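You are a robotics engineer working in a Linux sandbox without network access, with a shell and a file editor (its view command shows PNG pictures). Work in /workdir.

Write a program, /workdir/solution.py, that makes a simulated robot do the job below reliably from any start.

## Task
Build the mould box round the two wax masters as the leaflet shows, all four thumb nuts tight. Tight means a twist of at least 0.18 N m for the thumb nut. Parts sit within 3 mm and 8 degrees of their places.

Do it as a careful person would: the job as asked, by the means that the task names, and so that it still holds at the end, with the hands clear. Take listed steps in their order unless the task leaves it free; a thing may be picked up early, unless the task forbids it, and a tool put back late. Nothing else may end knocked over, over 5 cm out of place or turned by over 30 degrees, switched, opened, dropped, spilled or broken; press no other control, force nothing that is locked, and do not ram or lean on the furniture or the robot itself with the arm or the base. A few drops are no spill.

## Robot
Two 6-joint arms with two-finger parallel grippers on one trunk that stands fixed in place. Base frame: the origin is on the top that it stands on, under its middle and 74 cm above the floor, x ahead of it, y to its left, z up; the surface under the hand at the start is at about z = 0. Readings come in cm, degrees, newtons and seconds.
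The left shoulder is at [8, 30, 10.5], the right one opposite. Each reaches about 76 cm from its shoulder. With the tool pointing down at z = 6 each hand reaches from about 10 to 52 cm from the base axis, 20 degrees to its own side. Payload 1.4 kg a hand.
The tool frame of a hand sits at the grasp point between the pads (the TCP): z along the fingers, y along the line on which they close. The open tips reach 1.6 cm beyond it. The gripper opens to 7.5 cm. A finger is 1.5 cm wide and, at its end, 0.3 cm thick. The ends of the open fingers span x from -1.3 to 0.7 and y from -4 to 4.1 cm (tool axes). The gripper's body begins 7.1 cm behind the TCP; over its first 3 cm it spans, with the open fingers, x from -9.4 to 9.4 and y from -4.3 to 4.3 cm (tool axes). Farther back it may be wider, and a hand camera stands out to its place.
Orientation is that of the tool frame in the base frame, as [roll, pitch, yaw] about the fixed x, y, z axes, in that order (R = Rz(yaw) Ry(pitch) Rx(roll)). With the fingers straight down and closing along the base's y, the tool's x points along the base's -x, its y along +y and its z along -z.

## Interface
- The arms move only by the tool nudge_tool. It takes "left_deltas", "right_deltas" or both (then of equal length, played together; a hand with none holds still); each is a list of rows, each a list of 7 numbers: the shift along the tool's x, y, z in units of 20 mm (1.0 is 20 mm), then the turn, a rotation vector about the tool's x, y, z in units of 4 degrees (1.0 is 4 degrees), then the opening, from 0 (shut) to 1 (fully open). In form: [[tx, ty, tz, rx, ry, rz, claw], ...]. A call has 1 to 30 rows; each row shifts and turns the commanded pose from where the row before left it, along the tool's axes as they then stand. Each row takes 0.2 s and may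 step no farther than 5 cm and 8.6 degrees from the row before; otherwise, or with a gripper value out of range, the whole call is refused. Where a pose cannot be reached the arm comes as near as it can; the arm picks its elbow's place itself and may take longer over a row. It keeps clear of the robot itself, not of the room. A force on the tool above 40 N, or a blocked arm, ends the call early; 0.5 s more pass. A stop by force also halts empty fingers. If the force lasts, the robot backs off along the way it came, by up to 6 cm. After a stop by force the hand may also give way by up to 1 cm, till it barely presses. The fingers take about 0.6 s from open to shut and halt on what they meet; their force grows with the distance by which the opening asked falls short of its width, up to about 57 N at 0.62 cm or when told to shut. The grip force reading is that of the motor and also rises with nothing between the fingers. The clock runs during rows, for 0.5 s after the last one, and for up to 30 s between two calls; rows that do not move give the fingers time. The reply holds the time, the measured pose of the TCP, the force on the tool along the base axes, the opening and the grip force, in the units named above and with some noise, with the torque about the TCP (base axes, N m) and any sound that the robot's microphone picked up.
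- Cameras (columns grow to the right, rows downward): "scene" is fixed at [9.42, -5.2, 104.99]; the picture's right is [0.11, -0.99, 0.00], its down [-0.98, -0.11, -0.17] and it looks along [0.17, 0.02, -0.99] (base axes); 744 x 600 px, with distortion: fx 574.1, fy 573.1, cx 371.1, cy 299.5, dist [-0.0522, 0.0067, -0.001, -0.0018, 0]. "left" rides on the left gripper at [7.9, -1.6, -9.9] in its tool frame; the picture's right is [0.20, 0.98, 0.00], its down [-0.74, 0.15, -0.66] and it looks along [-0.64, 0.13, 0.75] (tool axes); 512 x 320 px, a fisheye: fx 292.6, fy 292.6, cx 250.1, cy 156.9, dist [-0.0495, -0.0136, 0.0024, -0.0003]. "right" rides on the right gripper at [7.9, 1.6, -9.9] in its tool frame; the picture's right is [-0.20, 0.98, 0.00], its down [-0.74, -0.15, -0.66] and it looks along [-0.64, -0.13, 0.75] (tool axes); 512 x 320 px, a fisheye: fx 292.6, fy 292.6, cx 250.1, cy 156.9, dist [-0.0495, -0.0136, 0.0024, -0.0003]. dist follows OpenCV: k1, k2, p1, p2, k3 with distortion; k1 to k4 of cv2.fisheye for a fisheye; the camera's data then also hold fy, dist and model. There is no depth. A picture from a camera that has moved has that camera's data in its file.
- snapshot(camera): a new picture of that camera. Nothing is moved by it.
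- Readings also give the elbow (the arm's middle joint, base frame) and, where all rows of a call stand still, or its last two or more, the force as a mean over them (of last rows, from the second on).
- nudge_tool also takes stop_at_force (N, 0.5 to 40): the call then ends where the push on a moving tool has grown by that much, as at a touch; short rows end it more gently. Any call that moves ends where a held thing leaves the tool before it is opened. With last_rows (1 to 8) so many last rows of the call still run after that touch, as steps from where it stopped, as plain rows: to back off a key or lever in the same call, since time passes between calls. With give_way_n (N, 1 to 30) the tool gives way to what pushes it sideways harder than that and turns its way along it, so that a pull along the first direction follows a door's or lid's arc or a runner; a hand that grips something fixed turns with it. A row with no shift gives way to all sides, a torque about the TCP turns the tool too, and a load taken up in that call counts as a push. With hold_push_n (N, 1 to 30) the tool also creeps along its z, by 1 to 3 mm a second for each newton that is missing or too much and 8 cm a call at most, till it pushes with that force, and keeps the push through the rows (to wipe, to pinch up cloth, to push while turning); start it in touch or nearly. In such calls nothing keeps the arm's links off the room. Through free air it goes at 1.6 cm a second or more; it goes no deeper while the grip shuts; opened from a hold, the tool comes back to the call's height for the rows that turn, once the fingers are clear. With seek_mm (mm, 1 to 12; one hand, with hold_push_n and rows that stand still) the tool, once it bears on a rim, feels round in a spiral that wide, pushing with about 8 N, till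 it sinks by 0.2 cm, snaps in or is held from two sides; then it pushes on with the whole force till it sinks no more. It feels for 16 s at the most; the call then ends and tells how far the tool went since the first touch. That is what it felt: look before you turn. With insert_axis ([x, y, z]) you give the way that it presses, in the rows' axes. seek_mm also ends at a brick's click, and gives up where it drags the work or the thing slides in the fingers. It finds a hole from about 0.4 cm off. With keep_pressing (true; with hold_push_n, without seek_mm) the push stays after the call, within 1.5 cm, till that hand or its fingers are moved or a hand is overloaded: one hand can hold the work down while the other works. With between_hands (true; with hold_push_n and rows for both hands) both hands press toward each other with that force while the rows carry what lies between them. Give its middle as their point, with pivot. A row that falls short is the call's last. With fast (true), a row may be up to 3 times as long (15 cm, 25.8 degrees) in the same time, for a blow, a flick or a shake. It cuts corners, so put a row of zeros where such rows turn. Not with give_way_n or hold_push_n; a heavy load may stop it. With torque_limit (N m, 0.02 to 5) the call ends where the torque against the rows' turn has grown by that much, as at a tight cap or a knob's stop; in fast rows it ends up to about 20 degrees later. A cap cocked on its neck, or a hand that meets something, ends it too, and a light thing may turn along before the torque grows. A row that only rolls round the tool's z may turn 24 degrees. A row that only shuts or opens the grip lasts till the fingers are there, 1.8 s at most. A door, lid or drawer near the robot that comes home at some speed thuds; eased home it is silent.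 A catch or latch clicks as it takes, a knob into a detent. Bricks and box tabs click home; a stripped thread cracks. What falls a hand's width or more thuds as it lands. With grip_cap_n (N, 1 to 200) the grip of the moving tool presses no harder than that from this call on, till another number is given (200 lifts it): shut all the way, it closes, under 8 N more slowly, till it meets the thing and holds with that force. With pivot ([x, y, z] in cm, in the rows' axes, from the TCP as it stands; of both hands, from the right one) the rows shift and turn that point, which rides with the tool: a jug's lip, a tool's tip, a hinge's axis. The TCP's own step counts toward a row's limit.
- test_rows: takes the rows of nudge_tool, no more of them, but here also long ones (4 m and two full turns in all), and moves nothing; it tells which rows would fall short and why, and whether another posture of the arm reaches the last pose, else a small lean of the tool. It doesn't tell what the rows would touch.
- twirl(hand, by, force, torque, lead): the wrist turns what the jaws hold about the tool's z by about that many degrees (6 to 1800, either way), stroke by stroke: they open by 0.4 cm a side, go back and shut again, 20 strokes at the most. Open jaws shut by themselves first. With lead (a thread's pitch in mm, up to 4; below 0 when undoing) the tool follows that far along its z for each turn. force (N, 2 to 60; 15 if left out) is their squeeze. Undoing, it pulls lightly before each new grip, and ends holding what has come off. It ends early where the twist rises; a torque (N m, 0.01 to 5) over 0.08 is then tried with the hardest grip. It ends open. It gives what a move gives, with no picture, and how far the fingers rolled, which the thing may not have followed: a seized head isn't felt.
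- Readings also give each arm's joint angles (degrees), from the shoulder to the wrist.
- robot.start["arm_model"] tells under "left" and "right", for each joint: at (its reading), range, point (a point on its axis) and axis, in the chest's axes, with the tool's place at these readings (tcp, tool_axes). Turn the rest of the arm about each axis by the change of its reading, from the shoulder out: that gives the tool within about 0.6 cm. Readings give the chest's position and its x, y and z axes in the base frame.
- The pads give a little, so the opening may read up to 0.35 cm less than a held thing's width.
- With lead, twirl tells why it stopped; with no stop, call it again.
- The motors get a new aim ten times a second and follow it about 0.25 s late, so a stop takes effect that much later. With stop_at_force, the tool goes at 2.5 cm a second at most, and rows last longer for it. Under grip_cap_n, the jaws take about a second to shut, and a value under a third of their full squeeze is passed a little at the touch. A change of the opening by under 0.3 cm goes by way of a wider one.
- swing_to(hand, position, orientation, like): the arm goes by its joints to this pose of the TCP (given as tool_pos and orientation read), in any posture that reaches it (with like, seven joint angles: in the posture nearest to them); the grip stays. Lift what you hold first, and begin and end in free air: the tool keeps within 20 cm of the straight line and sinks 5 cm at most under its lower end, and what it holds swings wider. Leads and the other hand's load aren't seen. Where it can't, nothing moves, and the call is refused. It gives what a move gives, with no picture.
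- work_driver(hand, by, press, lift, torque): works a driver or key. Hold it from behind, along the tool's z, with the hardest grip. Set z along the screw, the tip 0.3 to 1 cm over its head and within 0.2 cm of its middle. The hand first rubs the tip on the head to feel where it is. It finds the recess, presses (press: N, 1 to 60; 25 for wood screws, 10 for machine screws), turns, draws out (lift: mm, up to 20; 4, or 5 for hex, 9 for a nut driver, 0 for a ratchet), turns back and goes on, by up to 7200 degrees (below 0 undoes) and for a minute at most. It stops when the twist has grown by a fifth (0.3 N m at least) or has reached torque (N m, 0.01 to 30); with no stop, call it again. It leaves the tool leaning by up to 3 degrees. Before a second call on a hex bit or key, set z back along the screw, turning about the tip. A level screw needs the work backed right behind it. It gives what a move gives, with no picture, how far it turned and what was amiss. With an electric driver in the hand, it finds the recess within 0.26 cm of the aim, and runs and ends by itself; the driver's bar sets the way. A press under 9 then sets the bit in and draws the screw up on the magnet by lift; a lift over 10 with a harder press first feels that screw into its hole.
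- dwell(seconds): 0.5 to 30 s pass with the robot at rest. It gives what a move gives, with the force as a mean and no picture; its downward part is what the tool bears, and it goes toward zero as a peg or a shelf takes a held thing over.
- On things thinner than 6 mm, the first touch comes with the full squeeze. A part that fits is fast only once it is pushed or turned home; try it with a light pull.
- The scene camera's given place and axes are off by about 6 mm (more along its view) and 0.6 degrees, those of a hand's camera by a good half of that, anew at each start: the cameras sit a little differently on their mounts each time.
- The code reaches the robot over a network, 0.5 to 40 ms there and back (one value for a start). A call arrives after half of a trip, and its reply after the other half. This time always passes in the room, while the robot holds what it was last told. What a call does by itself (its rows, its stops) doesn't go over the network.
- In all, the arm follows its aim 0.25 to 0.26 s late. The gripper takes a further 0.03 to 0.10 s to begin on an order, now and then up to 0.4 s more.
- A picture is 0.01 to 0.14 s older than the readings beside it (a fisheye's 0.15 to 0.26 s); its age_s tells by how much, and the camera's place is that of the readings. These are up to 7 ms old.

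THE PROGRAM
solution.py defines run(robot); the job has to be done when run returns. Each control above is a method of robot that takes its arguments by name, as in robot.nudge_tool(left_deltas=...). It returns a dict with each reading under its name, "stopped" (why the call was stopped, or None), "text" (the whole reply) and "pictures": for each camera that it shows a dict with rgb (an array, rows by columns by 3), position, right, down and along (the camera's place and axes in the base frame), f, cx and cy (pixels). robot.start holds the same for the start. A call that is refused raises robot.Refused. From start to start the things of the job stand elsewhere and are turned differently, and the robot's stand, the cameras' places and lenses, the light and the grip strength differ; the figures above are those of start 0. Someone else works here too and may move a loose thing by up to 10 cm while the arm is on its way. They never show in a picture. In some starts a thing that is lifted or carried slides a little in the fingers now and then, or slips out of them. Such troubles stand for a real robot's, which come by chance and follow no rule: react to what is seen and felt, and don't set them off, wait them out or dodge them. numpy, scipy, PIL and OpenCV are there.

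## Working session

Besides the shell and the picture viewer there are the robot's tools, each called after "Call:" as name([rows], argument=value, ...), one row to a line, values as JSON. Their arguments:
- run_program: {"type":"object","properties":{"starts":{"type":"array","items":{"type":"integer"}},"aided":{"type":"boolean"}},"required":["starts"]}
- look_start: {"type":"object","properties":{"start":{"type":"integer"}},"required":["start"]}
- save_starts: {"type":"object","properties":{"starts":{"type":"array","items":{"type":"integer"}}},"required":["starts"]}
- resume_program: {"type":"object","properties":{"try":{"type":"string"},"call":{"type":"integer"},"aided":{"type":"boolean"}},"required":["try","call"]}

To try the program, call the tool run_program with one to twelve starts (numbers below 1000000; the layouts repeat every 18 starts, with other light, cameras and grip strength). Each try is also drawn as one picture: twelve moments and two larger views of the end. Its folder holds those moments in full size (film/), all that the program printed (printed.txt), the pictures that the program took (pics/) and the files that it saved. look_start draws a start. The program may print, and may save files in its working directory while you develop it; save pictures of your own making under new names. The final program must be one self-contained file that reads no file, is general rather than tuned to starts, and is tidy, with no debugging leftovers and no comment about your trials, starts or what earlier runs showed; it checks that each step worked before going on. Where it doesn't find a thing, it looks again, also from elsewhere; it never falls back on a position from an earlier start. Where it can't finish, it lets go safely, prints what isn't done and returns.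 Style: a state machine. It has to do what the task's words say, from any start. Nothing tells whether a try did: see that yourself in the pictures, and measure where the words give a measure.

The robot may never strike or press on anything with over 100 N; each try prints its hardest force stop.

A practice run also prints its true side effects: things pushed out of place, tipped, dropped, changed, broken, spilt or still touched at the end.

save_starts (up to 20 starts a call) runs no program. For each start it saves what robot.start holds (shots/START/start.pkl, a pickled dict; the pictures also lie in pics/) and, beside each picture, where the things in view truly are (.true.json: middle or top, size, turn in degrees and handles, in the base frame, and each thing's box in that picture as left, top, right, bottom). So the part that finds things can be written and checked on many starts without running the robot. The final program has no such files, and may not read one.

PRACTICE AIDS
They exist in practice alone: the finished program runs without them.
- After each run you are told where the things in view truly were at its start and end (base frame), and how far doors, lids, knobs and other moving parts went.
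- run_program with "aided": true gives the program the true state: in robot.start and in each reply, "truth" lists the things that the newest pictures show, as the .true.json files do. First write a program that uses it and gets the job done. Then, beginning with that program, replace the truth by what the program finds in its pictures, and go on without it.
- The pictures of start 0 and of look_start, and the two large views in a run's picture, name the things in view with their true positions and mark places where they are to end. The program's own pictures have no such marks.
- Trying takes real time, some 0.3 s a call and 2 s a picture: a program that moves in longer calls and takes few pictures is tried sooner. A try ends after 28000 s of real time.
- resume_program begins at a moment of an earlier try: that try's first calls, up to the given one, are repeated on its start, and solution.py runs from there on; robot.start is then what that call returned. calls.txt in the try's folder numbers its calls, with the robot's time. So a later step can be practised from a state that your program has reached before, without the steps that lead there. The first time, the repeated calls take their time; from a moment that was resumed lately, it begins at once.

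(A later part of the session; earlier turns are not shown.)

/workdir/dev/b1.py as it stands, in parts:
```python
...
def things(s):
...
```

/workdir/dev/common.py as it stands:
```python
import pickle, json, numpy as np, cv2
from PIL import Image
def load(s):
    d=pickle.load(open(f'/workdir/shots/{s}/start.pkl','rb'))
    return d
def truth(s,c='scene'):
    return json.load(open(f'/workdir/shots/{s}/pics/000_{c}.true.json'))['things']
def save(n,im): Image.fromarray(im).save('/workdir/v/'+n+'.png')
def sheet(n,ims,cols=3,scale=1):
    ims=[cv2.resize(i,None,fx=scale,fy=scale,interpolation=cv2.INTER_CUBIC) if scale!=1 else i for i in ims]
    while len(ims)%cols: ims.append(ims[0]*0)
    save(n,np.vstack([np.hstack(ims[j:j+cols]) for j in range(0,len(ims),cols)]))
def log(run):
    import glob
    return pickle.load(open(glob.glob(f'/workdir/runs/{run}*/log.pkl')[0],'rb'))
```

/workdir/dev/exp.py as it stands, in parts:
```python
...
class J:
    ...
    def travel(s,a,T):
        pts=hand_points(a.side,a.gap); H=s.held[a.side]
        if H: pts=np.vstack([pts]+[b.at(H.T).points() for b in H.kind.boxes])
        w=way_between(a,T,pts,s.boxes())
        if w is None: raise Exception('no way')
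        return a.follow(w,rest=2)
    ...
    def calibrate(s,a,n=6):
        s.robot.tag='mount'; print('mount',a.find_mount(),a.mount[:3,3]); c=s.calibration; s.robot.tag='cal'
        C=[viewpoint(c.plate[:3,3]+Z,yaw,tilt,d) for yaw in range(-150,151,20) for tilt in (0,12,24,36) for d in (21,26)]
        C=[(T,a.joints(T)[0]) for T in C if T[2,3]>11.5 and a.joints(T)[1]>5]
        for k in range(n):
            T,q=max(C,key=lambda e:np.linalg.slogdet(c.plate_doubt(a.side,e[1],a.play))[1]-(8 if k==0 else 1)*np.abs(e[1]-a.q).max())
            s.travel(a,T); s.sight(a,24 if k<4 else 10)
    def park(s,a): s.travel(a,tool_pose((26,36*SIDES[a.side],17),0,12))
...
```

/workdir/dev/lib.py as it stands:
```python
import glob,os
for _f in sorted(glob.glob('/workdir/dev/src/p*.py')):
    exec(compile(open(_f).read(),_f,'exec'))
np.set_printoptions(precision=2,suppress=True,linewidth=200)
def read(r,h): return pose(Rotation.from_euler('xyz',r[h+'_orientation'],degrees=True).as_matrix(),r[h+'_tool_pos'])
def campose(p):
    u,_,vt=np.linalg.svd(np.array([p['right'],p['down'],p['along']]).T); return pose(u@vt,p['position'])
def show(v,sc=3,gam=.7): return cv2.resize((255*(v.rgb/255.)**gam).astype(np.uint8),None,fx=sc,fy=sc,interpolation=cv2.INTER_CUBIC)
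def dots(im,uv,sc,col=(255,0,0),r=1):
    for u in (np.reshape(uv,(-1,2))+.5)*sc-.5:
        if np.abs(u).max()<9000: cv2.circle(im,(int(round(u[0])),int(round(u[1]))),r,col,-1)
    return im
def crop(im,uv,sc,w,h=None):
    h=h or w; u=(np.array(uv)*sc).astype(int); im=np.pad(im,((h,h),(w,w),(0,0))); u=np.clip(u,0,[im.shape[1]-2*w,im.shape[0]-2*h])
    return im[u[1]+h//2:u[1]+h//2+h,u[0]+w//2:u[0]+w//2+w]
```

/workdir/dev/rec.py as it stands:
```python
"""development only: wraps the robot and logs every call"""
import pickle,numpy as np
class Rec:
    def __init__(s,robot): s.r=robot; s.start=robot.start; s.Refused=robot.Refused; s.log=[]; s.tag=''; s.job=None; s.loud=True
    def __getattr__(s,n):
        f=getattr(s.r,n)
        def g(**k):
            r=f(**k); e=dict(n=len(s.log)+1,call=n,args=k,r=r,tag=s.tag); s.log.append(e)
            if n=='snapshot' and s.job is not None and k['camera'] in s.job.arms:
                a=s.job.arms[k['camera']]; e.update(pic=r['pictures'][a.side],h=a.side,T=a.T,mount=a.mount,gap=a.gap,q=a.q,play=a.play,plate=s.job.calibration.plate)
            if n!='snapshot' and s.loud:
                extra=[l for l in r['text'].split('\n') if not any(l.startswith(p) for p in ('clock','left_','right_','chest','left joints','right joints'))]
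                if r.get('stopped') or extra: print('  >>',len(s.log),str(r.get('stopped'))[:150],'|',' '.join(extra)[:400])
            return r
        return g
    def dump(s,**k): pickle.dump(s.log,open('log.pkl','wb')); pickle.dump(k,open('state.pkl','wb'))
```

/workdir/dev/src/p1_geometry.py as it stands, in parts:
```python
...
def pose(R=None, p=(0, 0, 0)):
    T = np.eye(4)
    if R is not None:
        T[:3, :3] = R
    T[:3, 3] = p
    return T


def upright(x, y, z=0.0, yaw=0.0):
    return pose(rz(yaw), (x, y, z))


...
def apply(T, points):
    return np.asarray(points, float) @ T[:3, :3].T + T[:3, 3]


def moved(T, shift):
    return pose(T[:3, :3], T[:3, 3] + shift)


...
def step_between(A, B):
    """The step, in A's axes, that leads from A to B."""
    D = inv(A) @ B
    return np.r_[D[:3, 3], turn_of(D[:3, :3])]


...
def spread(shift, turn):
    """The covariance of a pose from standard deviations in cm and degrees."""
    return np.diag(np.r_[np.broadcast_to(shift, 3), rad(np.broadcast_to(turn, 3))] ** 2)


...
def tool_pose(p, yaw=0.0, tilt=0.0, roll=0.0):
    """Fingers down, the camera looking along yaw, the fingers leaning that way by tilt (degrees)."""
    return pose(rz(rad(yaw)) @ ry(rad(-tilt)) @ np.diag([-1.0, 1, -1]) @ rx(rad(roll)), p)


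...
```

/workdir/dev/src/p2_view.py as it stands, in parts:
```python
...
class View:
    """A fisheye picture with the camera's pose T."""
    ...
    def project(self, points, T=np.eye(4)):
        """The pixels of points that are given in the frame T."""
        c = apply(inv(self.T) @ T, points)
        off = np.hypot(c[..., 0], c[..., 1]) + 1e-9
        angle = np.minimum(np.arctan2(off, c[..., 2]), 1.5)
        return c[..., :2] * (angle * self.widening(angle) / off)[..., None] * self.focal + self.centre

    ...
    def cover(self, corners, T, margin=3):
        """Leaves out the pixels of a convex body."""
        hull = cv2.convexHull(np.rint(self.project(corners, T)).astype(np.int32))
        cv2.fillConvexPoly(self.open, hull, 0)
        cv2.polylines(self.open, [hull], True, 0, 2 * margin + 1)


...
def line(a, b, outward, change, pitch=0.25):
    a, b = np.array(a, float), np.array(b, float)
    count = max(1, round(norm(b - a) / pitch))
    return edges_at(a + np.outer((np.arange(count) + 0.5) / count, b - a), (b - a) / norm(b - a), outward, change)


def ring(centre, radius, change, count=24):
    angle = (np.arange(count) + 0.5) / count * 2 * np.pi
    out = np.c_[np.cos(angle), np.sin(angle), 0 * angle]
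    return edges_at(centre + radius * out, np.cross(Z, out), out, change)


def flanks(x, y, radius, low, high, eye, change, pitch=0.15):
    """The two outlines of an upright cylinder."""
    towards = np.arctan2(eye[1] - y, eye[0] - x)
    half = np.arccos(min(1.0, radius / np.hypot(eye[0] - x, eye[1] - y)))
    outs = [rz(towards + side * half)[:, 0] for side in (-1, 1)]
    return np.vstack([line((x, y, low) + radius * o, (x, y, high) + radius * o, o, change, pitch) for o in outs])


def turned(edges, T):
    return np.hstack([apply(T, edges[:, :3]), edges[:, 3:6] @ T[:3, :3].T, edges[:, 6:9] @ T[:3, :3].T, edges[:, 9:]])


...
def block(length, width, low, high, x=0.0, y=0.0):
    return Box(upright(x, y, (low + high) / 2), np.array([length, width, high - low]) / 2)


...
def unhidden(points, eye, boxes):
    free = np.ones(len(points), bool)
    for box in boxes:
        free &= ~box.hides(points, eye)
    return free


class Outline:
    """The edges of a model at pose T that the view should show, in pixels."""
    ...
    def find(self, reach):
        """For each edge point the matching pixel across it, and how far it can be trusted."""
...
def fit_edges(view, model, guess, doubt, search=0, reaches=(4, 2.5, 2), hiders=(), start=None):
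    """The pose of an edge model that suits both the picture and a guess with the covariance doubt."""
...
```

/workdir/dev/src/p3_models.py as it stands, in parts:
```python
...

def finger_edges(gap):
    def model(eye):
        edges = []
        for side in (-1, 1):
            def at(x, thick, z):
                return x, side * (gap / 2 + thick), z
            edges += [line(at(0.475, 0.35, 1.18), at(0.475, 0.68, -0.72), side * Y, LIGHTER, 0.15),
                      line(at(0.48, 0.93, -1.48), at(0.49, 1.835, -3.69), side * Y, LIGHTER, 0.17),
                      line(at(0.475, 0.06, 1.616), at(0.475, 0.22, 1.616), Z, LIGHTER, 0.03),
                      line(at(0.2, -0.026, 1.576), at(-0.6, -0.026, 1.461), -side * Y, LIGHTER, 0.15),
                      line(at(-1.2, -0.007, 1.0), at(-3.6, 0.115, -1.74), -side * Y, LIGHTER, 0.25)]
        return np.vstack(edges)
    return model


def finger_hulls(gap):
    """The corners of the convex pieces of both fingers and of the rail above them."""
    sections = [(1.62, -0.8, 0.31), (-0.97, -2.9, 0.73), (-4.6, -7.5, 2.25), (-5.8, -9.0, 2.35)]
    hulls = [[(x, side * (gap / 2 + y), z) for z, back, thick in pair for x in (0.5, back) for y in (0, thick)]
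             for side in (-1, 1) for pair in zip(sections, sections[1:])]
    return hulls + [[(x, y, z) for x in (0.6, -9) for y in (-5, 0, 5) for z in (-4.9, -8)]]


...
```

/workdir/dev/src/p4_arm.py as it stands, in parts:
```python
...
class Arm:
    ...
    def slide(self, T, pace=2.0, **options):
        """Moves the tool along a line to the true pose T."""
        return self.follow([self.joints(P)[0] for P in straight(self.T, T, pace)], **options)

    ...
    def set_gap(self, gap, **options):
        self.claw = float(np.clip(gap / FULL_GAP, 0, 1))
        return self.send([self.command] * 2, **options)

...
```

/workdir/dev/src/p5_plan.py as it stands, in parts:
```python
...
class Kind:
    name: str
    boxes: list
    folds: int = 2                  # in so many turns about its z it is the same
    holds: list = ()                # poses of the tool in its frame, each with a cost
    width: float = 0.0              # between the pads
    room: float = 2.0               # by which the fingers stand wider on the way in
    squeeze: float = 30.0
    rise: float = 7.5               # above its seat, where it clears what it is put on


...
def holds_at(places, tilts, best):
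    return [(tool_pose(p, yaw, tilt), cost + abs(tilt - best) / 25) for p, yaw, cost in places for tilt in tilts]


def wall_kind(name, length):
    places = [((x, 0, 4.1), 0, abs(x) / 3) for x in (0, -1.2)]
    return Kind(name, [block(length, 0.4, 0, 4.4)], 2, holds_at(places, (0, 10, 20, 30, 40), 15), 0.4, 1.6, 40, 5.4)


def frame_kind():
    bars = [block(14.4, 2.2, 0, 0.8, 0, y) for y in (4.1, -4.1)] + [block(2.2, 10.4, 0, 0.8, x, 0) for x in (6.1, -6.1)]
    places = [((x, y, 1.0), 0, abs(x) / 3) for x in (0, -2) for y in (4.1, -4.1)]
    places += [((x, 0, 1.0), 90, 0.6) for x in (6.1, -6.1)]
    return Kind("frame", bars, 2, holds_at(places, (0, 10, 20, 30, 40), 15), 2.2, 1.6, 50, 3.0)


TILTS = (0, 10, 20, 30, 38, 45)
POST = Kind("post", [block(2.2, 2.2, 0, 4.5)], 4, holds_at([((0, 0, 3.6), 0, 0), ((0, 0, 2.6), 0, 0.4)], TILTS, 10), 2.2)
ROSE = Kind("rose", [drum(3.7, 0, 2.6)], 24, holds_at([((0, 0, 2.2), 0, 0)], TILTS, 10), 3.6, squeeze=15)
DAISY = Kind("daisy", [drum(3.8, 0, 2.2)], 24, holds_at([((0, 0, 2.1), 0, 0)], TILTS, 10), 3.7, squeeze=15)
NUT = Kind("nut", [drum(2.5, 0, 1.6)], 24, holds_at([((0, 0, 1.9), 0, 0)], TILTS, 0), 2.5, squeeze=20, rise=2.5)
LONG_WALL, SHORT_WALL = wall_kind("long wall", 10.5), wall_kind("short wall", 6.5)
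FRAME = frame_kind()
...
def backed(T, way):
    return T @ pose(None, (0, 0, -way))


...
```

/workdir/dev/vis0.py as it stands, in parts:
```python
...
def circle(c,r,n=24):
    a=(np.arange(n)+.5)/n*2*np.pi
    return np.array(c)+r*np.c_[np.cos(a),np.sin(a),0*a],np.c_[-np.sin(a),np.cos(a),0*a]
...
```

View /workdir/v/a.png

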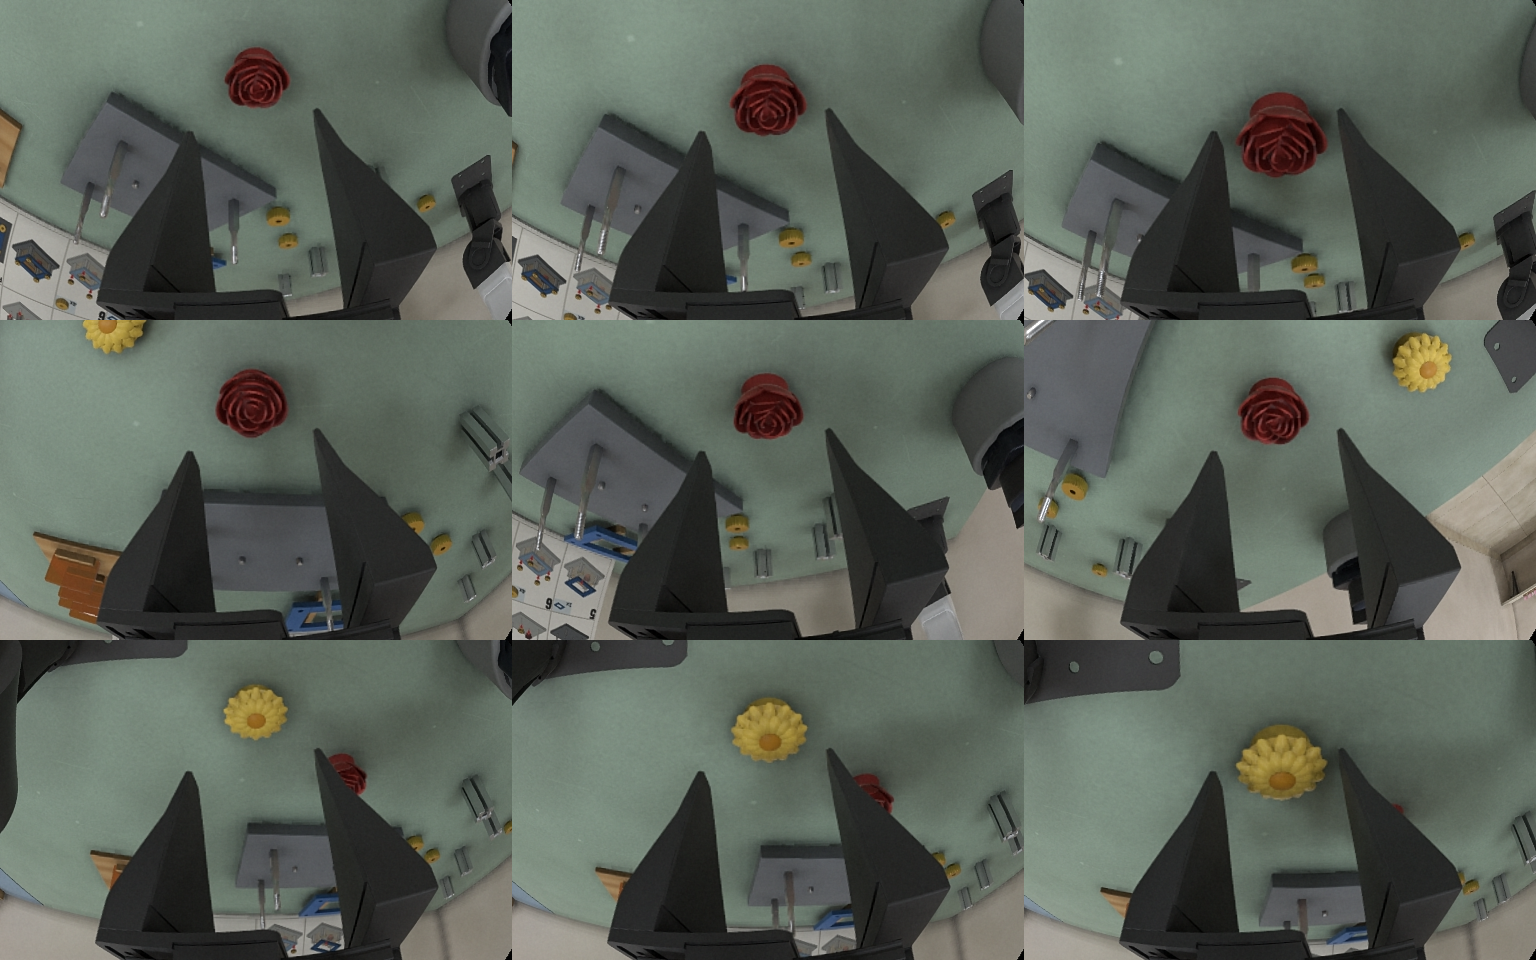

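```bash
cd /workdir/dev; python - <<'E'
from common import *
L=[e for e in log('009') if 'pic' in e]
P=[L[i]['pic']['rgb'][:260,100:420] for i in (25,27,28,30,31,33,34,36,37,39,43,45)]
sheet('a',[(255*(p/255.)**.75).astype(np.uint8) for p in P],4,1.5)
E
```

```text
(no output)
```

View /workdir/v/a.png

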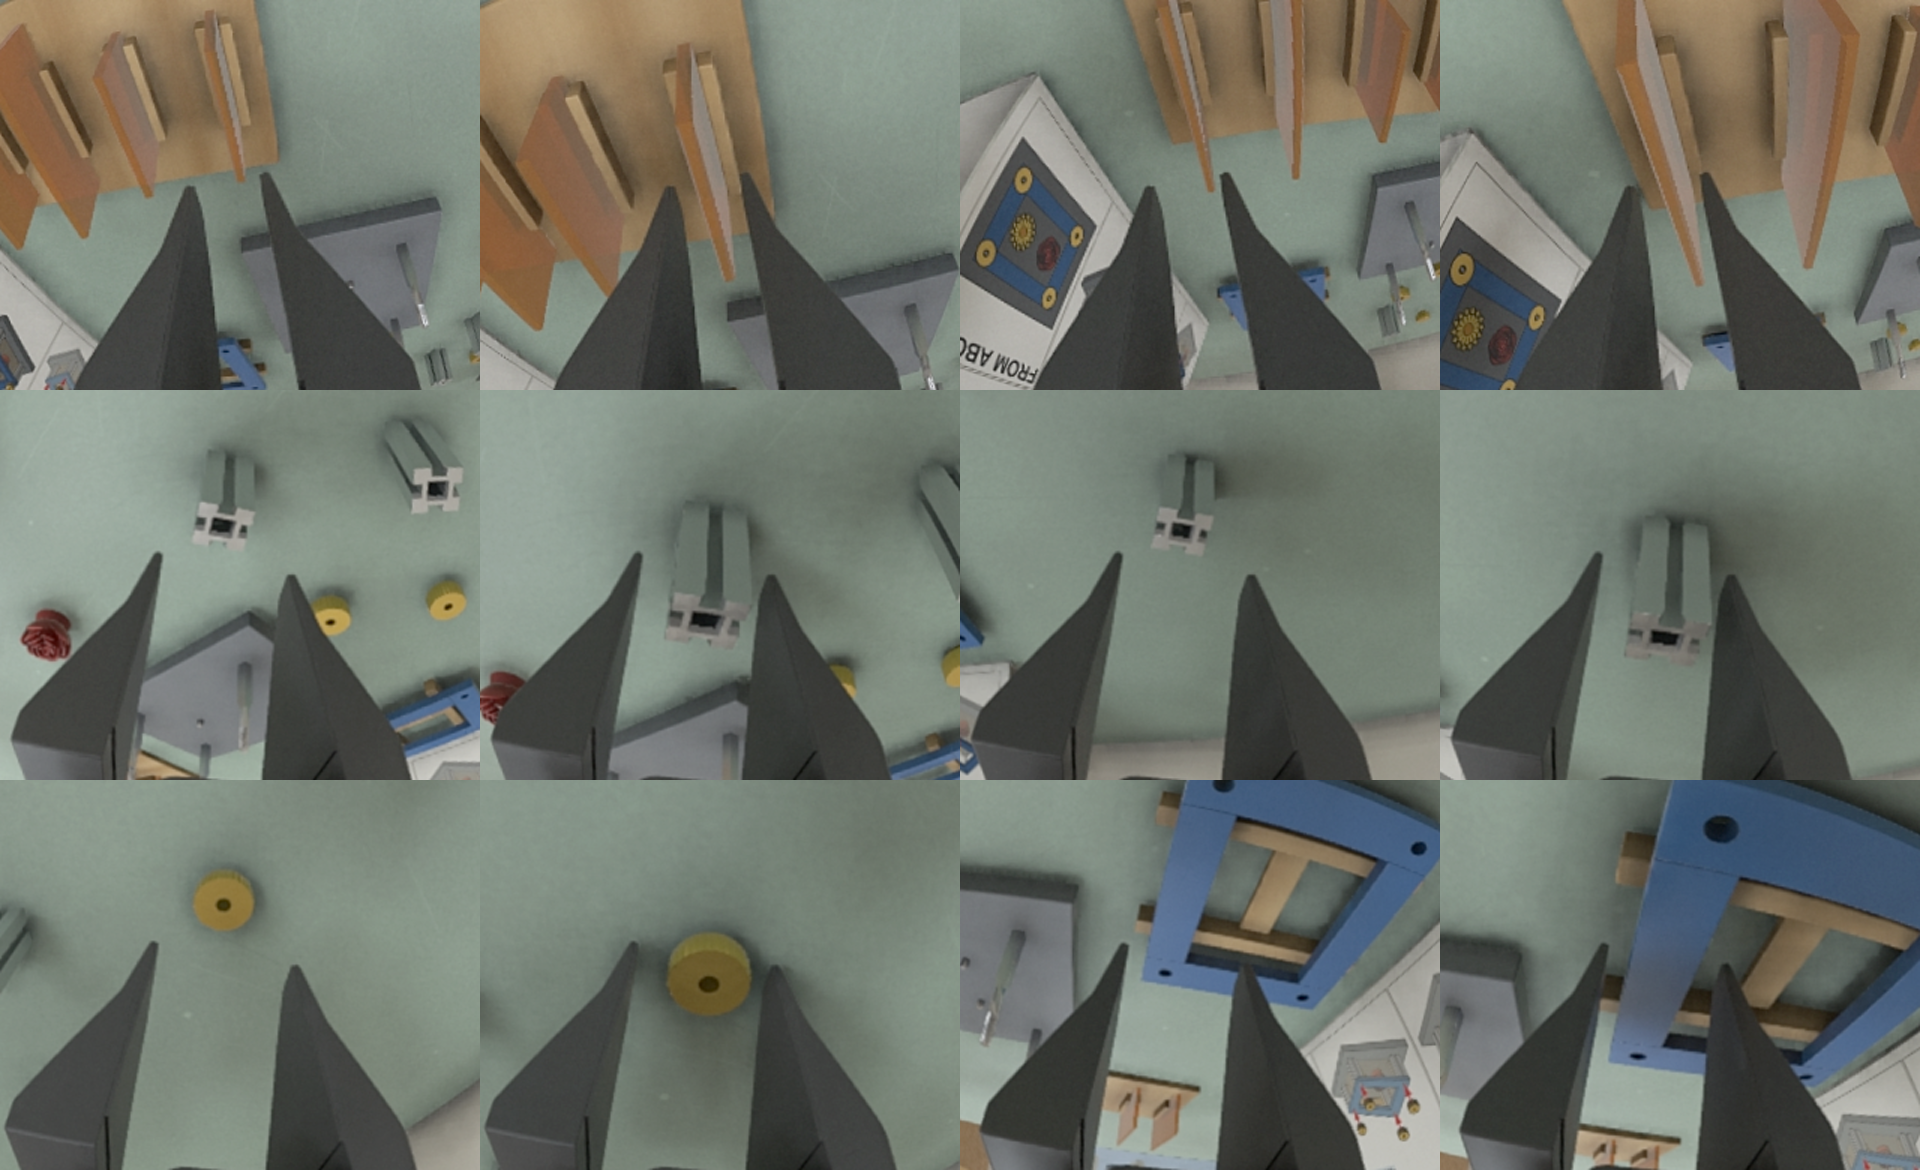

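```bash
cd /workdir/dev; cat >> lib.py <<'E'
def vw(e,cover=True):
    v=View(e['pic'],e['T']@e['mount'])
    if cover:
        for hl in finger_hulls(e['gap']): v.cover(hl,e['T'])
    return v
def rect(v,T,z,half,n=480,grid=.5,gam=.7):
    g=np.linspace(-half,half,n); P=np.stack(np.meshgrid(g,-g),-1); P=np.dstack([P,np.full((n,n),z)])
    uv=v.project(P,T).astype(np.float32); im=cv2.remap((255*(v.rgb/255.)**gam).astype(np.uint8),uv[...,0],uv[...,1],cv2.INTER_CUBIC)
    for a in np.arange(-int(half/grid),int(half/grid)+1)*grid:
        for b in np.arange(-int(half/grid),int(half/grid)+1)*grid:
            cv2.circle(im,(int((a/half+1)/2*(n-1)),int((b/half+1)/2*(n-1))),2 if a==0 or b==0 else 1,(255,0,0),-1)
    return im
E
cat > b4.py <<'E'
from common import *
from lib import *
from b1 import things
L=[e for e in log('009') if 'pic' in e]; th=things(0)
g=lambda K,i:[t for t in th if t.kind is K][i].T
XZ=pose(rx(np.pi/2))
def side(v,T):
    d=v.T[:3,3]-T[:3,3]; return upright(T[0,3],T[1,3],2,np.arctan2(d[1],d[0])+np.pi/2)@XZ
ims=[rect(vw(L[31]),g(POST,0),4.5,2),rect(vw(L[32]),g(POST,0),4.5,2),rect(vw(L[38]),g(NUT,0),1.6,2),rect(vw(L[43]),g(FRAME,0),.8,8,grid=1),
 rect(vw(L[17]),g(ROSE,0),1.8,2.5),rect(vw(L[16]),g(ROSE,0),0,2.5),rect(vw(L[20]),g(DAISY,0),1.5,2.5),rect(vw(L[22]),g(DAISY,0),0,2.5)]
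sheet('a',ims,4)
E
python b4.py
```

```text
(no output)
```

View /workdir/v/a.png

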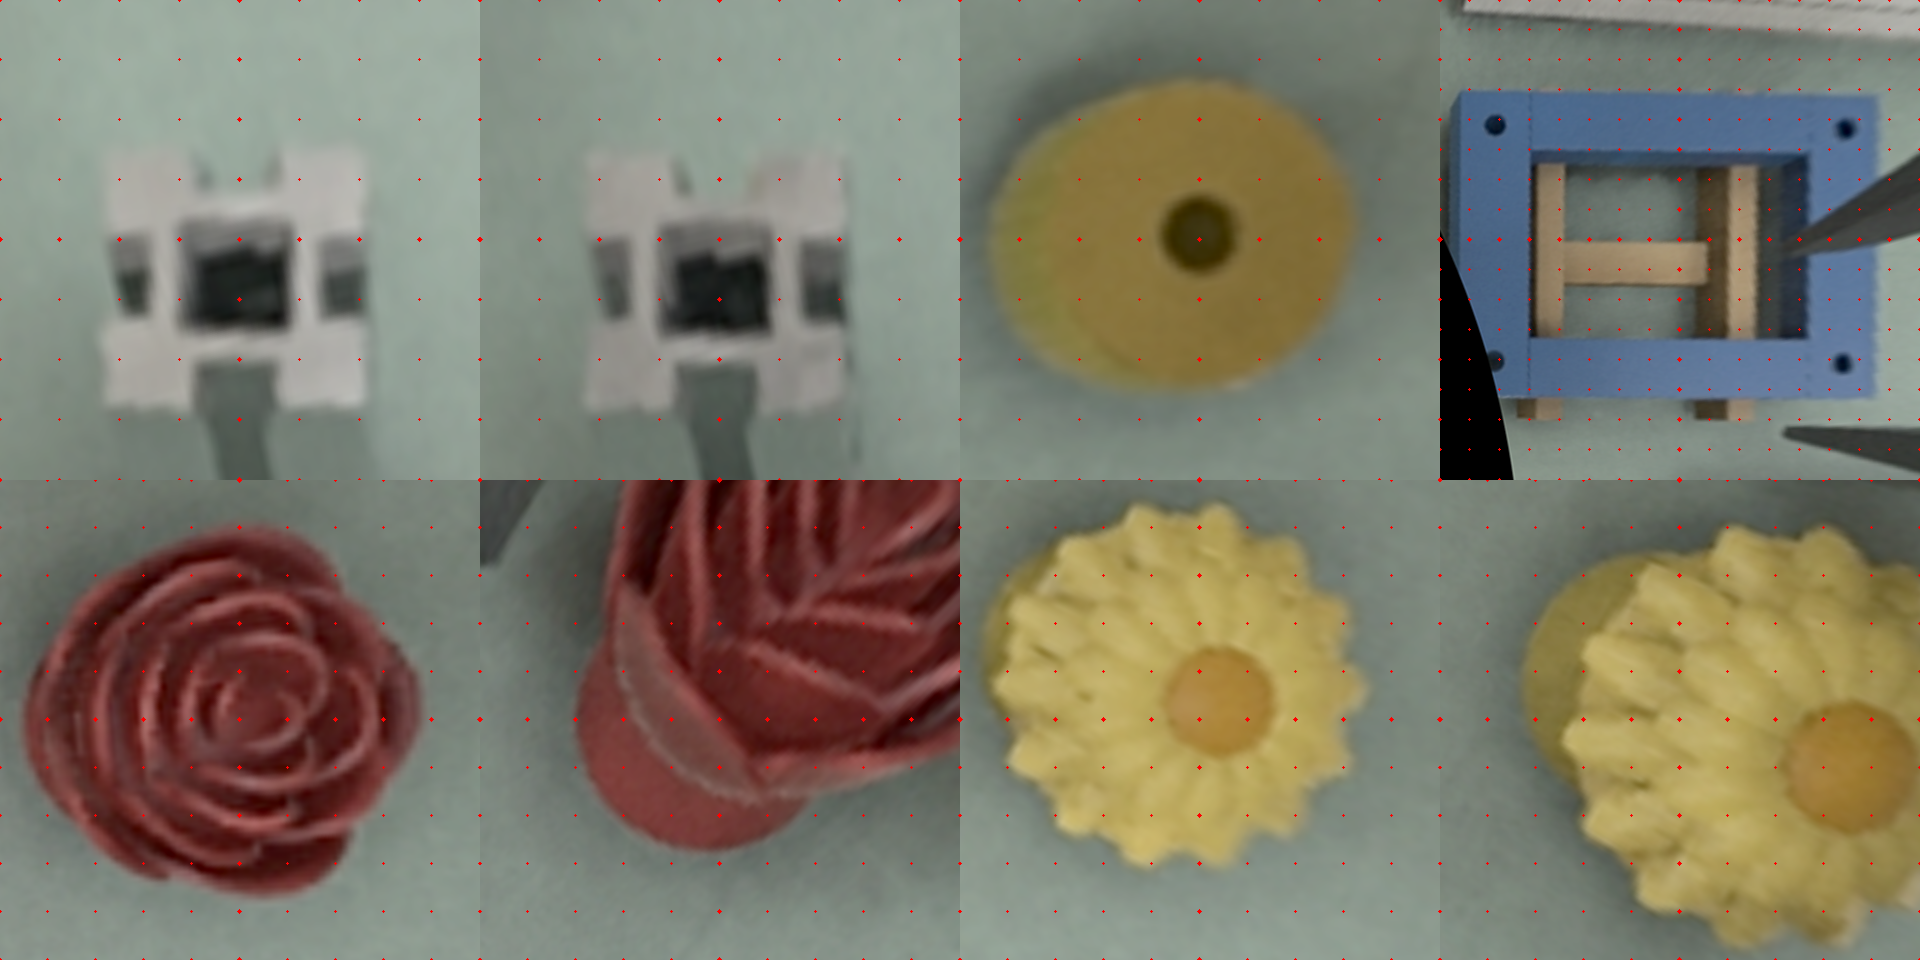

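```bash
cd /workdir/dev; cat >> src/p3_models.py <<'E'


def quartered(edges):
    return np.vstack([turned(edges, upright(0, 0, 0, k * np.pi / 2)) for k in range(4)])


def turned_outline(rings, eye, change):
    """The outline of a round body that is given by rings (radius, height)."""
    edges = []
    for radius, z in rings:
        rim = ring(z * Z, radius, change, round(radius * 36))
        free = np.ones(len(rim), bool)
        for other, level in rings:
            if level != z:
                free &= norm((eye + (rim[:, :3] - eye) * (level - eye[2]) / (z - eye[2] + 1e-9))[:, :2], axis=1) > other
        edges.append(rim[free])
    return np.vstack(edges)


def hole(x, y, z, radius, change=DARKER, count=14):
    edges = ring(np.array([x, y, z]), radius, change, count)
    edges[:, 6:9] *= -1
    return edges


def nut_edges(eye):
    rims = turned_outline([(1.25, 0), (1.25, 1.6)], eye, COOLER)
    return np.vstack([rims, flanks(0, 0, 1.25, 0.3, 1.3, eye, COOLER, 0.4), hole(0, 0, 1.6, 0.3)])


def rose_edges(eye):
    return turned_outline([(1.33, 0), (1.78, 1.65), (1.3, 2.3)], eye, (0, 0.5, -0.3))


def daisy_edges(eye):
    return np.vstack([turned_outline([(1.33, 0), (1.8, 1.5)], eye, COOLER), ring(2.0 * Z, 0.55, GREENER, 18)])


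def post_edges(eye):
    rim = (-0.6, 0.8, 0)
    top = [line((1.1, y, 4.5), (1.1, y + 0.6, 4.5), X, rim, 0.15) for y in (-1.04, 0.44)]
    top += [line((0.71, -0.24, 4.5), (0.71, 0.24, 4.5), X, rim, 0.16), line((0.47, -0.4, 4.5), (0.47, 0.4, 4.5), -X, DARKER, 0.2)]
    edges = [quartered(np.vstack(top))]
    for k in range(4):
        T = upright(0, 0, 0, k * np.pi / 2)
        x, y, _ = apply(inv(T), eye)
        if x > 1.1 + 0.25 * abs(y) + 0.15 * abs(eye[2] - 2):
            face = [line((1.1, s * 0.25, 0.3), (1.1, s * 0.25, 3.7), -s * Y, ANY, 0.5) for s in (-1, 1)]
            face += [line((1.1, s * 1.1, 0.3), (1.1, s * 1.1, 4.2), s * Y, ANY, 0.5) for s in (-1, 1) if s * y < 1.1]
            face += [line((1.1, s, 0), (1.1, s + 0.6, 0), -Z, ANY, 0.2) for s in (-1.0, 0.4)]
            edges.append(turned(np.vstack(face), T))
    return np.vstack(edges)


def wall_edges(length):
    def model(eye):
        x, change = length / 2, (0, 0.3, -0.7)
        near, face = np.sign(eye[0]), np.sign(eye[1])
        edges = [line((-x, s * 0.2, 4.4), (x, s * 0.2, 4.4), s * Y, change, 0.3) for s in (-1, 1)]
        for end in (-1, 1):
            if end * eye[0] > x + 0.5:
                edges += [line((end * x, s * 0.2, 1.2), (end * x, s * 0.2, 4.3), s * Y, change, 0.3) for s in (-1, 1)]
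                edges.append(line((end * x, -0.15, 4.4), (end * x, 0.15, 4.4), Z, ANY, 0.1))
            else:
                edges.append(line((end * x, -0.15, 4.4), (end * x, 0.15, 4.4), end * X, change, 0.06))
                if abs(eye[1]) > 1:
                    edges.append(line((end * x, face * 0.2, 1.2), (end * x, face * 0.2, 4.3), end * X, change, 0.3))
        return np.vstack(edges)
    return model


def frame_edges(eye):
    edges = [hole(x, y, 0.8, 0.38) for x in (-6, 6) for y in (-4, 4)]
    for out, along, reach, half in ((X, Y, 7.2, 5.2), (Y, X, 5.2, 7.2), (X, Y, -4.8, 3.2), (Y, X, -3.2, 4.8)):
        for o in (out, -out):
            a, b = reach * o - half * along, reach * o + half * along
            side_seen = eye @ o > reach
            edges.append(line(a + (0 if side_seen else 0.8) * Z, b + (0 if side_seen else 0.8) * Z, o, WARMER, 0.4))
    edges = np.vstack(edges)
    return edges[unhidden(edges[:, :3], eye, FRAME_BARS)]
E
python - <<'E'
s=open('src/p3_models.py').read()
s=s.replace('''

def finger_edges''','''FRAME_BARS = [block(14.4, 2, 0, 0.8, 0, y) for y in (4.2, -4.2)] + [block(2.4, 10.4, 0, 0.8, x, 0) for x in (6, -6)]


def finger_edges''',1).replace("        near, face = np.sign(eye[0]), np.sign(eye[1])","        face = np.sign(eye[1])")
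open('src/p3_models.py','w').write(s)
s=open('src/p5_plan.py').read()
s=s.replace("    boxes: list\n","    boxes: list\n    edges: object = None\n")
s=s.replace("[block(length, 0.4, 0, 4.4)], 2, holds_at(places, (0, 10, 20, 30, 40), 15), 0.4, 1.6, 40, 5.4)","[block(length, 0.4, 0, 4.4)], wall_edges(length), 2, holds_at(places, TILTS, 15), 0.4, 1.6, 40, 5.4)")
a=s.index('def frame_kind');b=s.index('TILTS = ')
s=s[:a]+'''def frame_kind():
    places = [((x, y, 1.0), 0, abs(x) / 3) for x in (0, -2) for y in (4.2, -4.2)]
    return Kind("frame", FRAME_BARS, frame_edges, 2, holds_at(places, TILTS, 15), 2.0, 1.8, 50, 3.0)


'''+s[b:]
s=s.replace('0, 4.5)], 4,','0, 4.5)], post_edges, 4,').replace('0, 2.6)], 24','0, 2.6)], rose_edges, 24').replace('0, 2.2)], 24','0, 2.2)], daisy_edges, 24').replace('0, 1.6)], 24','0, 1.6)], nut_edges, 24')
open('src/p5_plan.py','w').write(s)
E
cat >> lib.py <<'E'
def overlay(v,model,T,w=320,sc=2.5,hiders=()):
    im=show(v,sc); o=Outline(v,model,T,hiders)
    if len(o.uv):
        q,tr=o.find(2.5); ok=(tr>.5)&(norm(q-o.uv,axis=1)<1.2)
        dots(im,o.uv[ok],sc,(255,0,255)); dots(im,o.uv[~ok],sc,(0,255,255))
    return crop(im,o.uv.mean(0) if len(o.uv) else (256,160),sc,w)
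E
cat > b5.py <<'E'
from common import *
from lib import *
from b1 import things
L=[e for e in log('009') if 'pic' in e]; th=things(0)
g=lambda K,i:[t for t in th if t.kind is K][i]
ims=[]
for t,idx in ((g(ROSE,0),range(14,20)),(g(DAISY,0),range(20,25)),(g(SHORT_WALL,1),range(25,28)),(g(LONG_WALL,0),range(28,31)),(g(POST,0),range(31,34)),(g(POST,1),range(34,37)),(g(NUT,0),range(37,40)),(g(NUT,3),range(40,43)),(g(FRAME,0),range(43,46))):
    for i in idx:
        v=vw(L[i]); f=fit_edges(v,t.kind.edges,t.T,spread([.5,.5,.3],[.5,.5,3]),search=10,reaches=(5,3,2,2))
        sd=np.sqrt(np.diag(np.linalg.inv(f.information+np.linalg.inv(spread([.5,.5,.3],[.5,.5,3])))))
        print('%-10s %d %.2f n%3d'%(t.kind.name,i,f.agreement,f.count),f.T[:3,3]-t.T[:3,3],deg(step_between(t.T,f.T)[3:]),'sd',sd[:3])
        if i in (14,16,17,18,20,22,25,27,28,30,31,33,34,36,37,39,43,45): ims.append(overlay(v,t.kind.edges,f.T,sc=3 if t.kind.width>2.1 else 1.2))
sheet('a',ims,6)
E
python b5.py
```

```text
rose       14 0.72 n 68 [-0.37 -0.28  0.84] [-0.09  0.01  0.  ] sd [0.03 0.04 0.08]
rose       15 0.61 n 73 [-0.13 -0.05  0.11] [-0.02 -0.04 -0.  ] sd [0.03 0.04 0.07]
rose       16 0.66 n 78 [-0.25 -0.1   0.17] [-0.11 -0.24  0.01] sd [0.03 0.03 0.04]
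rose       17 0.57 n 66 [ 0.25  0.11 -0.18] [ 0.02 -0.19 -0.  ] sd [0.05 0.02 0.09]
rose       18 0.67 n 79 [-0.24 -0.5   0.6 ] [ 0.08 -0.13  0.01] sd [0.02 0.05 0.05]
rose       19 0.75 n 71 [ 0.33 -0.18  0.85] [-0.08  0.08  0.01] sd [0.03 0.04 0.06]
daisy      20 0.58 n 87 [-0.43  0.18  0.11] [-0.12 -0.08  0.  ] sd [0.06 0.03 0.08]
daisy      21 0.53 n 89 [-0.46  0.13  0.11] [-0.11  0.07  0.  ] sd [0.04 0.02 0.06]
daisy      22 0.55 n 92 [-0.42  0.16 -0.09] [-0.05  0.06  0.  ] sd [0.04 0.02 0.04]
daisy      23 0.55 n 84 [-0.52  0.11  0.2 ] [-0.07 -0.08  0.  ] sd [0.04 0.03 0.08]
daisy      24 0.56 n 89 [-0.02  0.23  0.12] [-0.09  0.01  0.  ] sd [0.02 0.05 0.07]
short wall 25 0.72 n 82 [-0.06 -0.2  -0.45] [ 0.35 -0.09 -0.53] sd [0.12 0.03 0.13]
short wall 26 0.66 n 82 [-0.12 -0.09 -0.37] [ 0.14  0.07 -0.37] sd [0.13 0.04 0.12]
short wall 27 0.67 n 82 [-0.12 -0.13 -0.38] [ 0.12  0.12 -0.03] sd [0.11 0.03 0.09]
long wall  28 0.73 n 87 [-0.13 -0.05 -0.62] [ 0.26 -0.04 -0.38] sd [0.16 0.04 0.13]
long wall  29 0.69 n 99 [-0.17 -0.2  -0.5 ] [-0.02  0.15 -0.22] sd [0.12 0.03 0.1 ]
long wall  30 0.73 n 96 [-0.2  -0.2  -0.47] [ 0.08  0.43 -0.01] sd [0.11 0.03 0.07]
post       31 0.85 n 88 [-0.06  0.18 -0.16] [ 0.   -0.03 -0.06] sd [0.03 0.09 0.11]
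post       32 0.82 n 88 [-0.01  0.16 -0.21] [-0.03  0.01  0.04] sd [0.03 0.08 0.09]
post       33 0.73 n 88 [-0.04  0.14 -0.16] [0.11 0.01 0.26] sd [0.03 0.08 0.07]
post       34 0.85 n 88 [ 0.02  0.05 -0.02] [ 0.29 -0.1  -0.24] sd [0.08 0.03 0.11]
post       35 0.86 n 88 [ 0.03 -0.   -0.04] [ 0.28 -0.02 -0.62] sd [0.07 0.03 0.08]
post       36 0.68 n 86 [ 0.05  0.05 -0.05] [ 0.31 -0.03  0.46] sd [0.07 0.03 0.06]
nut        37 0.67 n 71 [-0.11  0.03  0.11] [-0.02 -0.03  0.  ] sd [0.09 0.02 0.16]
nut        38 0.67 n 74 [-0.04  0.04  0.02] [-0.  -0.1  0. ] sd [0.08 0.02 0.12]
nut        39 0.59 n 77 [-0.19 -0.06  0.18] [ 0.   -0.04  0.01] sd [0.08 0.02 0.09]
nut        40 0.67 n 71 [-0.27  0.26  0.15] [ 0.03 -0.02 -0.  ] sd [0.06 0.07 0.16]
nut        41 0.67 n 73 [-0.17  0.23  0.  ] [-0.01  0.02  0.  ] sd [0.06 0.06 0.12]
nut        42 0.65 n 76 [-0.14  0.16 -0.07] [-0.07  0.01 -0.  ] sd [0.05 0.05 0.09]
frame      43 0.76 n222 [-0.03  0.   -0.31] [-0.03  0.65 -0.2 ] sd [0.03 0.01 0.03]
frame      44 0.77 n227 [-0.07  0.   -0.28] [ 0.06  0.41 -0.27] sd [0.02 0.01 0.02]
frame      45 0.76 n215 [-0.09  0.01 -0.25] [ 0.16  0.29 -0.33] sd [0.02 0.01 0.01]
```

View /workdir/v/a.png

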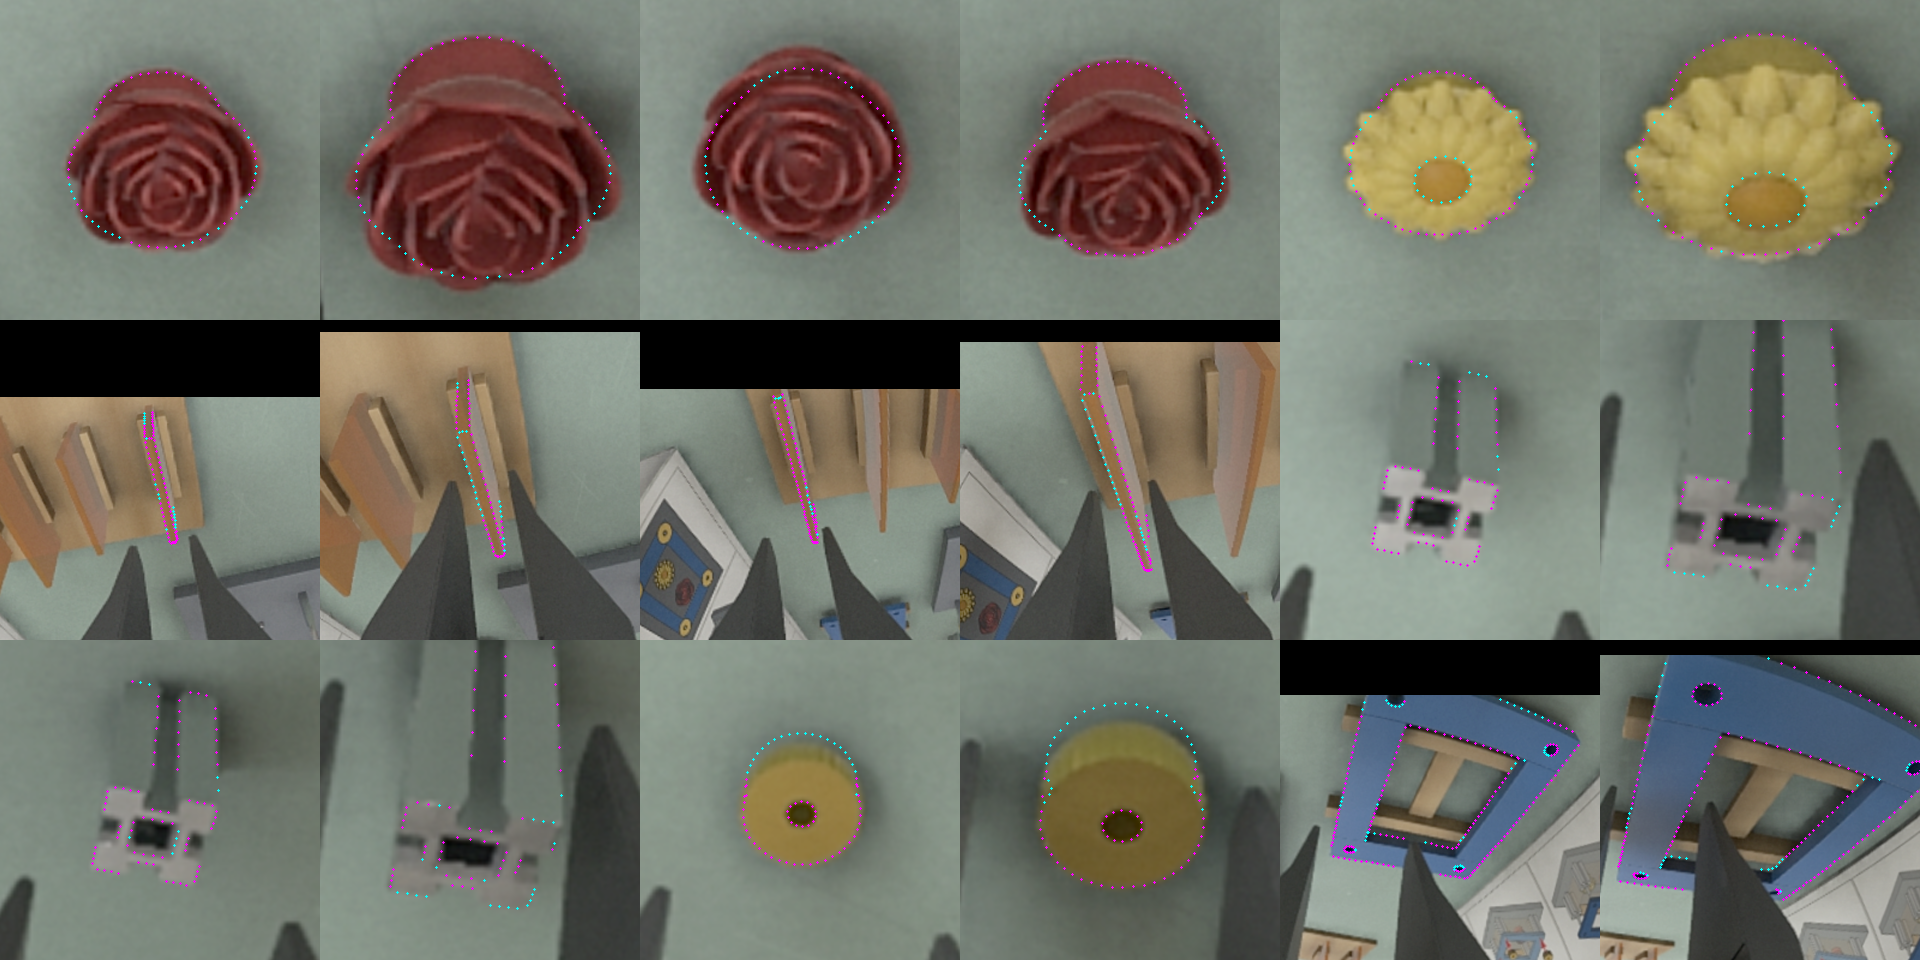

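```bash
cd /workdir; cat > solution.py <<'E'
import sys; sys.path.insert(0,'/workdir/dev')
from exp import *
def run(robot):
    j=J(robot,0,(32.5,-5.5)); L,R=j.arms['left'],j.arms['right']; j.robot.loud=False
    try:
        for a in (L,R): j.calibrate(a); j.park(a)
        for a,pts in ((R,((22,-3,0,40,0),(22,-3,0,40,25),(29,-5.5,1.2,90,10),(22,-25,0,0,0),(33,-41,0,0,10),(44,-12,0,20,20))),(L,((38,7,0,-90,20),(24,9,0,-50,10),(38,33,0,0,0),(54,26,0,0,25),(24,38,0,0,0)))):
            a.set_gap(1)
            for x,y,z,yaw,tilt in pts:
                T=tool_pose((x,y,z+2.6),yaw,tilt); j.travel(a,backed(T,5)); a.slide(T); out=[]
                for F in (4,8):
                    st=a.slide(moved(T,-2.2*Z),pace=.3,stop_at_force=F)
                    low=apply(a.T,[(.48,s*.6,1.62) for s in(-1,1)]+[(-.75,s*.6,1.45) for s in(-1,1)])[:,2].min()-z
                    out.append('%.2f %s'%(low,a.reply[a.side+'_ft_force'])); a.slide(T)
                print(a.side,x,y,tilt,out)
                a.slide(backed(T,5))
            j.park(a)
        print(st)
    finally: j.robot.dump(x=j.calibration.x)
E
```

```text
(no output)
```

Call:
run_program(starts=[0])

```text
start 0: the program ran to its end; ended at 204 s after 109 calls; force stops 0; side effects: none; picture: runs/011_start0/film.png
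truly, at the start (base frame, cm): red master rose middle [17.4, -8.1, 1.3], turned -2.0 degrees; yellow master daisy middle [12.5, -15.7, 1.1], turned 34.0 degrees; grooved post middle [17.3, 9.1, 2.3], turned -145.0 degrees; grooved post middle [45.5, 30.2, 2.3], turned -26.0 degrees; grooved post middle [21.4, 17.2, 2.3], turned 58.0 degrees; grooved post middle [33.0, 22.6, 2.3], turned 36.0 degrees; long amber wall middle [49.4, -28.6, 3.0], turned -95.0 degrees; long amber wall middle [45.2, -28.2, 3.0], turned -95.0 degrees; short amber wall middle [41.0, -27.8, 3.0], turned -95.0 degrees; short amber wall middle [36.8, -27.4, 3.0], turned -95.0 degrees; blue top frame middle [48.6, 5.7, 1.6], turned -89.0 degrees; thumb nut middle [25.0, 30.7, 0.8], turned 26.0 degrees; thumb nut middle [14.0, 21.5, 0.8], turned 131.0 degrees; thumb nut middle [28.6, 7.4, 0.8], turned -34.0 degrees; thumb nut middle [32.4, 14.2, 0.8], turned -156.0 degrees; wall rest middle [43.1, -28.0, 0.9], turned -95.0 degrees
truly, at the end (base frame, cm): red master rose middle [17.4, -8.1, 1.3], turned -2.0 degrees; yellow master daisy middle [12.5, -15.7, 1.1], turned 34.0 degrees; grooved post middle [17.3, 9.1, 2.3], turned -145.0 degrees; grooved post middle [45.5, 30.2, 2.3], turned -26.0 degrees; grooved post middle [21.4, 17.2, 2.3], turned 58.0 degrees; grooved post middle [33.0, 22.6, 2.3], turned 36.0 degrees; long amber wall middle [49.4, -28.6, 3.0], turned -95.0 degrees; long amber wall middle [45.2, -28.2, 3.0], turned -95.0 degrees; short amber wall middle [41.0, -27.8, 3.0], turned -95.0 degrees; short amber wall middle [36.8, -27.4, 3.0], turned -95.0 degrees; blue top frame middle [48.6, 5.7, 1.6], turned -89.0 degrees; thumb nut middle [25.0, 30.7, 0.8], turned 26.0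 degrees; thumb nut middle [14.0, 21.5, 0.8], turned 131.0 degrees; thumb nut middle [28.6, 7.4, 0.8], turned -34.0 degrees; thumb nut middle [32.4, 14.2, 0.8], turned -156.0 degrees; wall rest middle [43.1, -28.0, 0.9], turned -95.0 degrees
mount True [  8.23  -1.71 -10.5 ]
mount True [ 7.65  1.44 -9.31]
right 22 -3 0 ['2.05 [0.3, -0.1, 0.1]', '1.94 [-2.6, -1.7, -0.1]']
right 22 -3 25 ['-0.10 [0.0, 0.7, 0.5]', '-0.09 [0.0, -1.3, -0.2]']
right 29 -5.5 10 ['0.24 [-0.2, 0.2, 1.4]', '0.23 [-0.8, -1.6, 2.0]']
right 22 -25 0 ['-0.10 [0.3, -0.9, -0.2]', '-0.08 [0.3, 0.0, 0.7]']
right 33 -41 10 ['-0.07 [0.1, -0.3, 0.8]', '-0.01 [-0.1, 0.1, 0.6]']
right 44 -12 20 ['-0.18 [-0.2, 0.4, 0.3]', '-0.22 [-1.2, -1.0, 0.1]']
left 38 7 20 ['-0.06 [1.6, -0.8, -0.3]', '-0.05 [-0.1, 0.1, 0.2]']
left 24 9 10 ['-0.03 [0.0, 0.0, -0.4]', '0.01 [-0.4, -0.9, 0.1]']
left 38 33 0 ['0.22 [-0.2, 0.7, 0.4]', '0.20 [0.7, 0.1, -0.3]']
left 54 26 25 ['0.10 [0.2, -0.4, 0.4]', '-0.03 [-2.1, -0.3, 1.5]']
left 24 38 0 ['0.25 [0.2, -0.4, 0.8]', '0.27 [0.8, 0.0, 0.8]']
stopped in row 8 (left hand): the force on the tool changed by as much as was asked; the commanded pose now lies on the row's line, as far along as the tool got
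```

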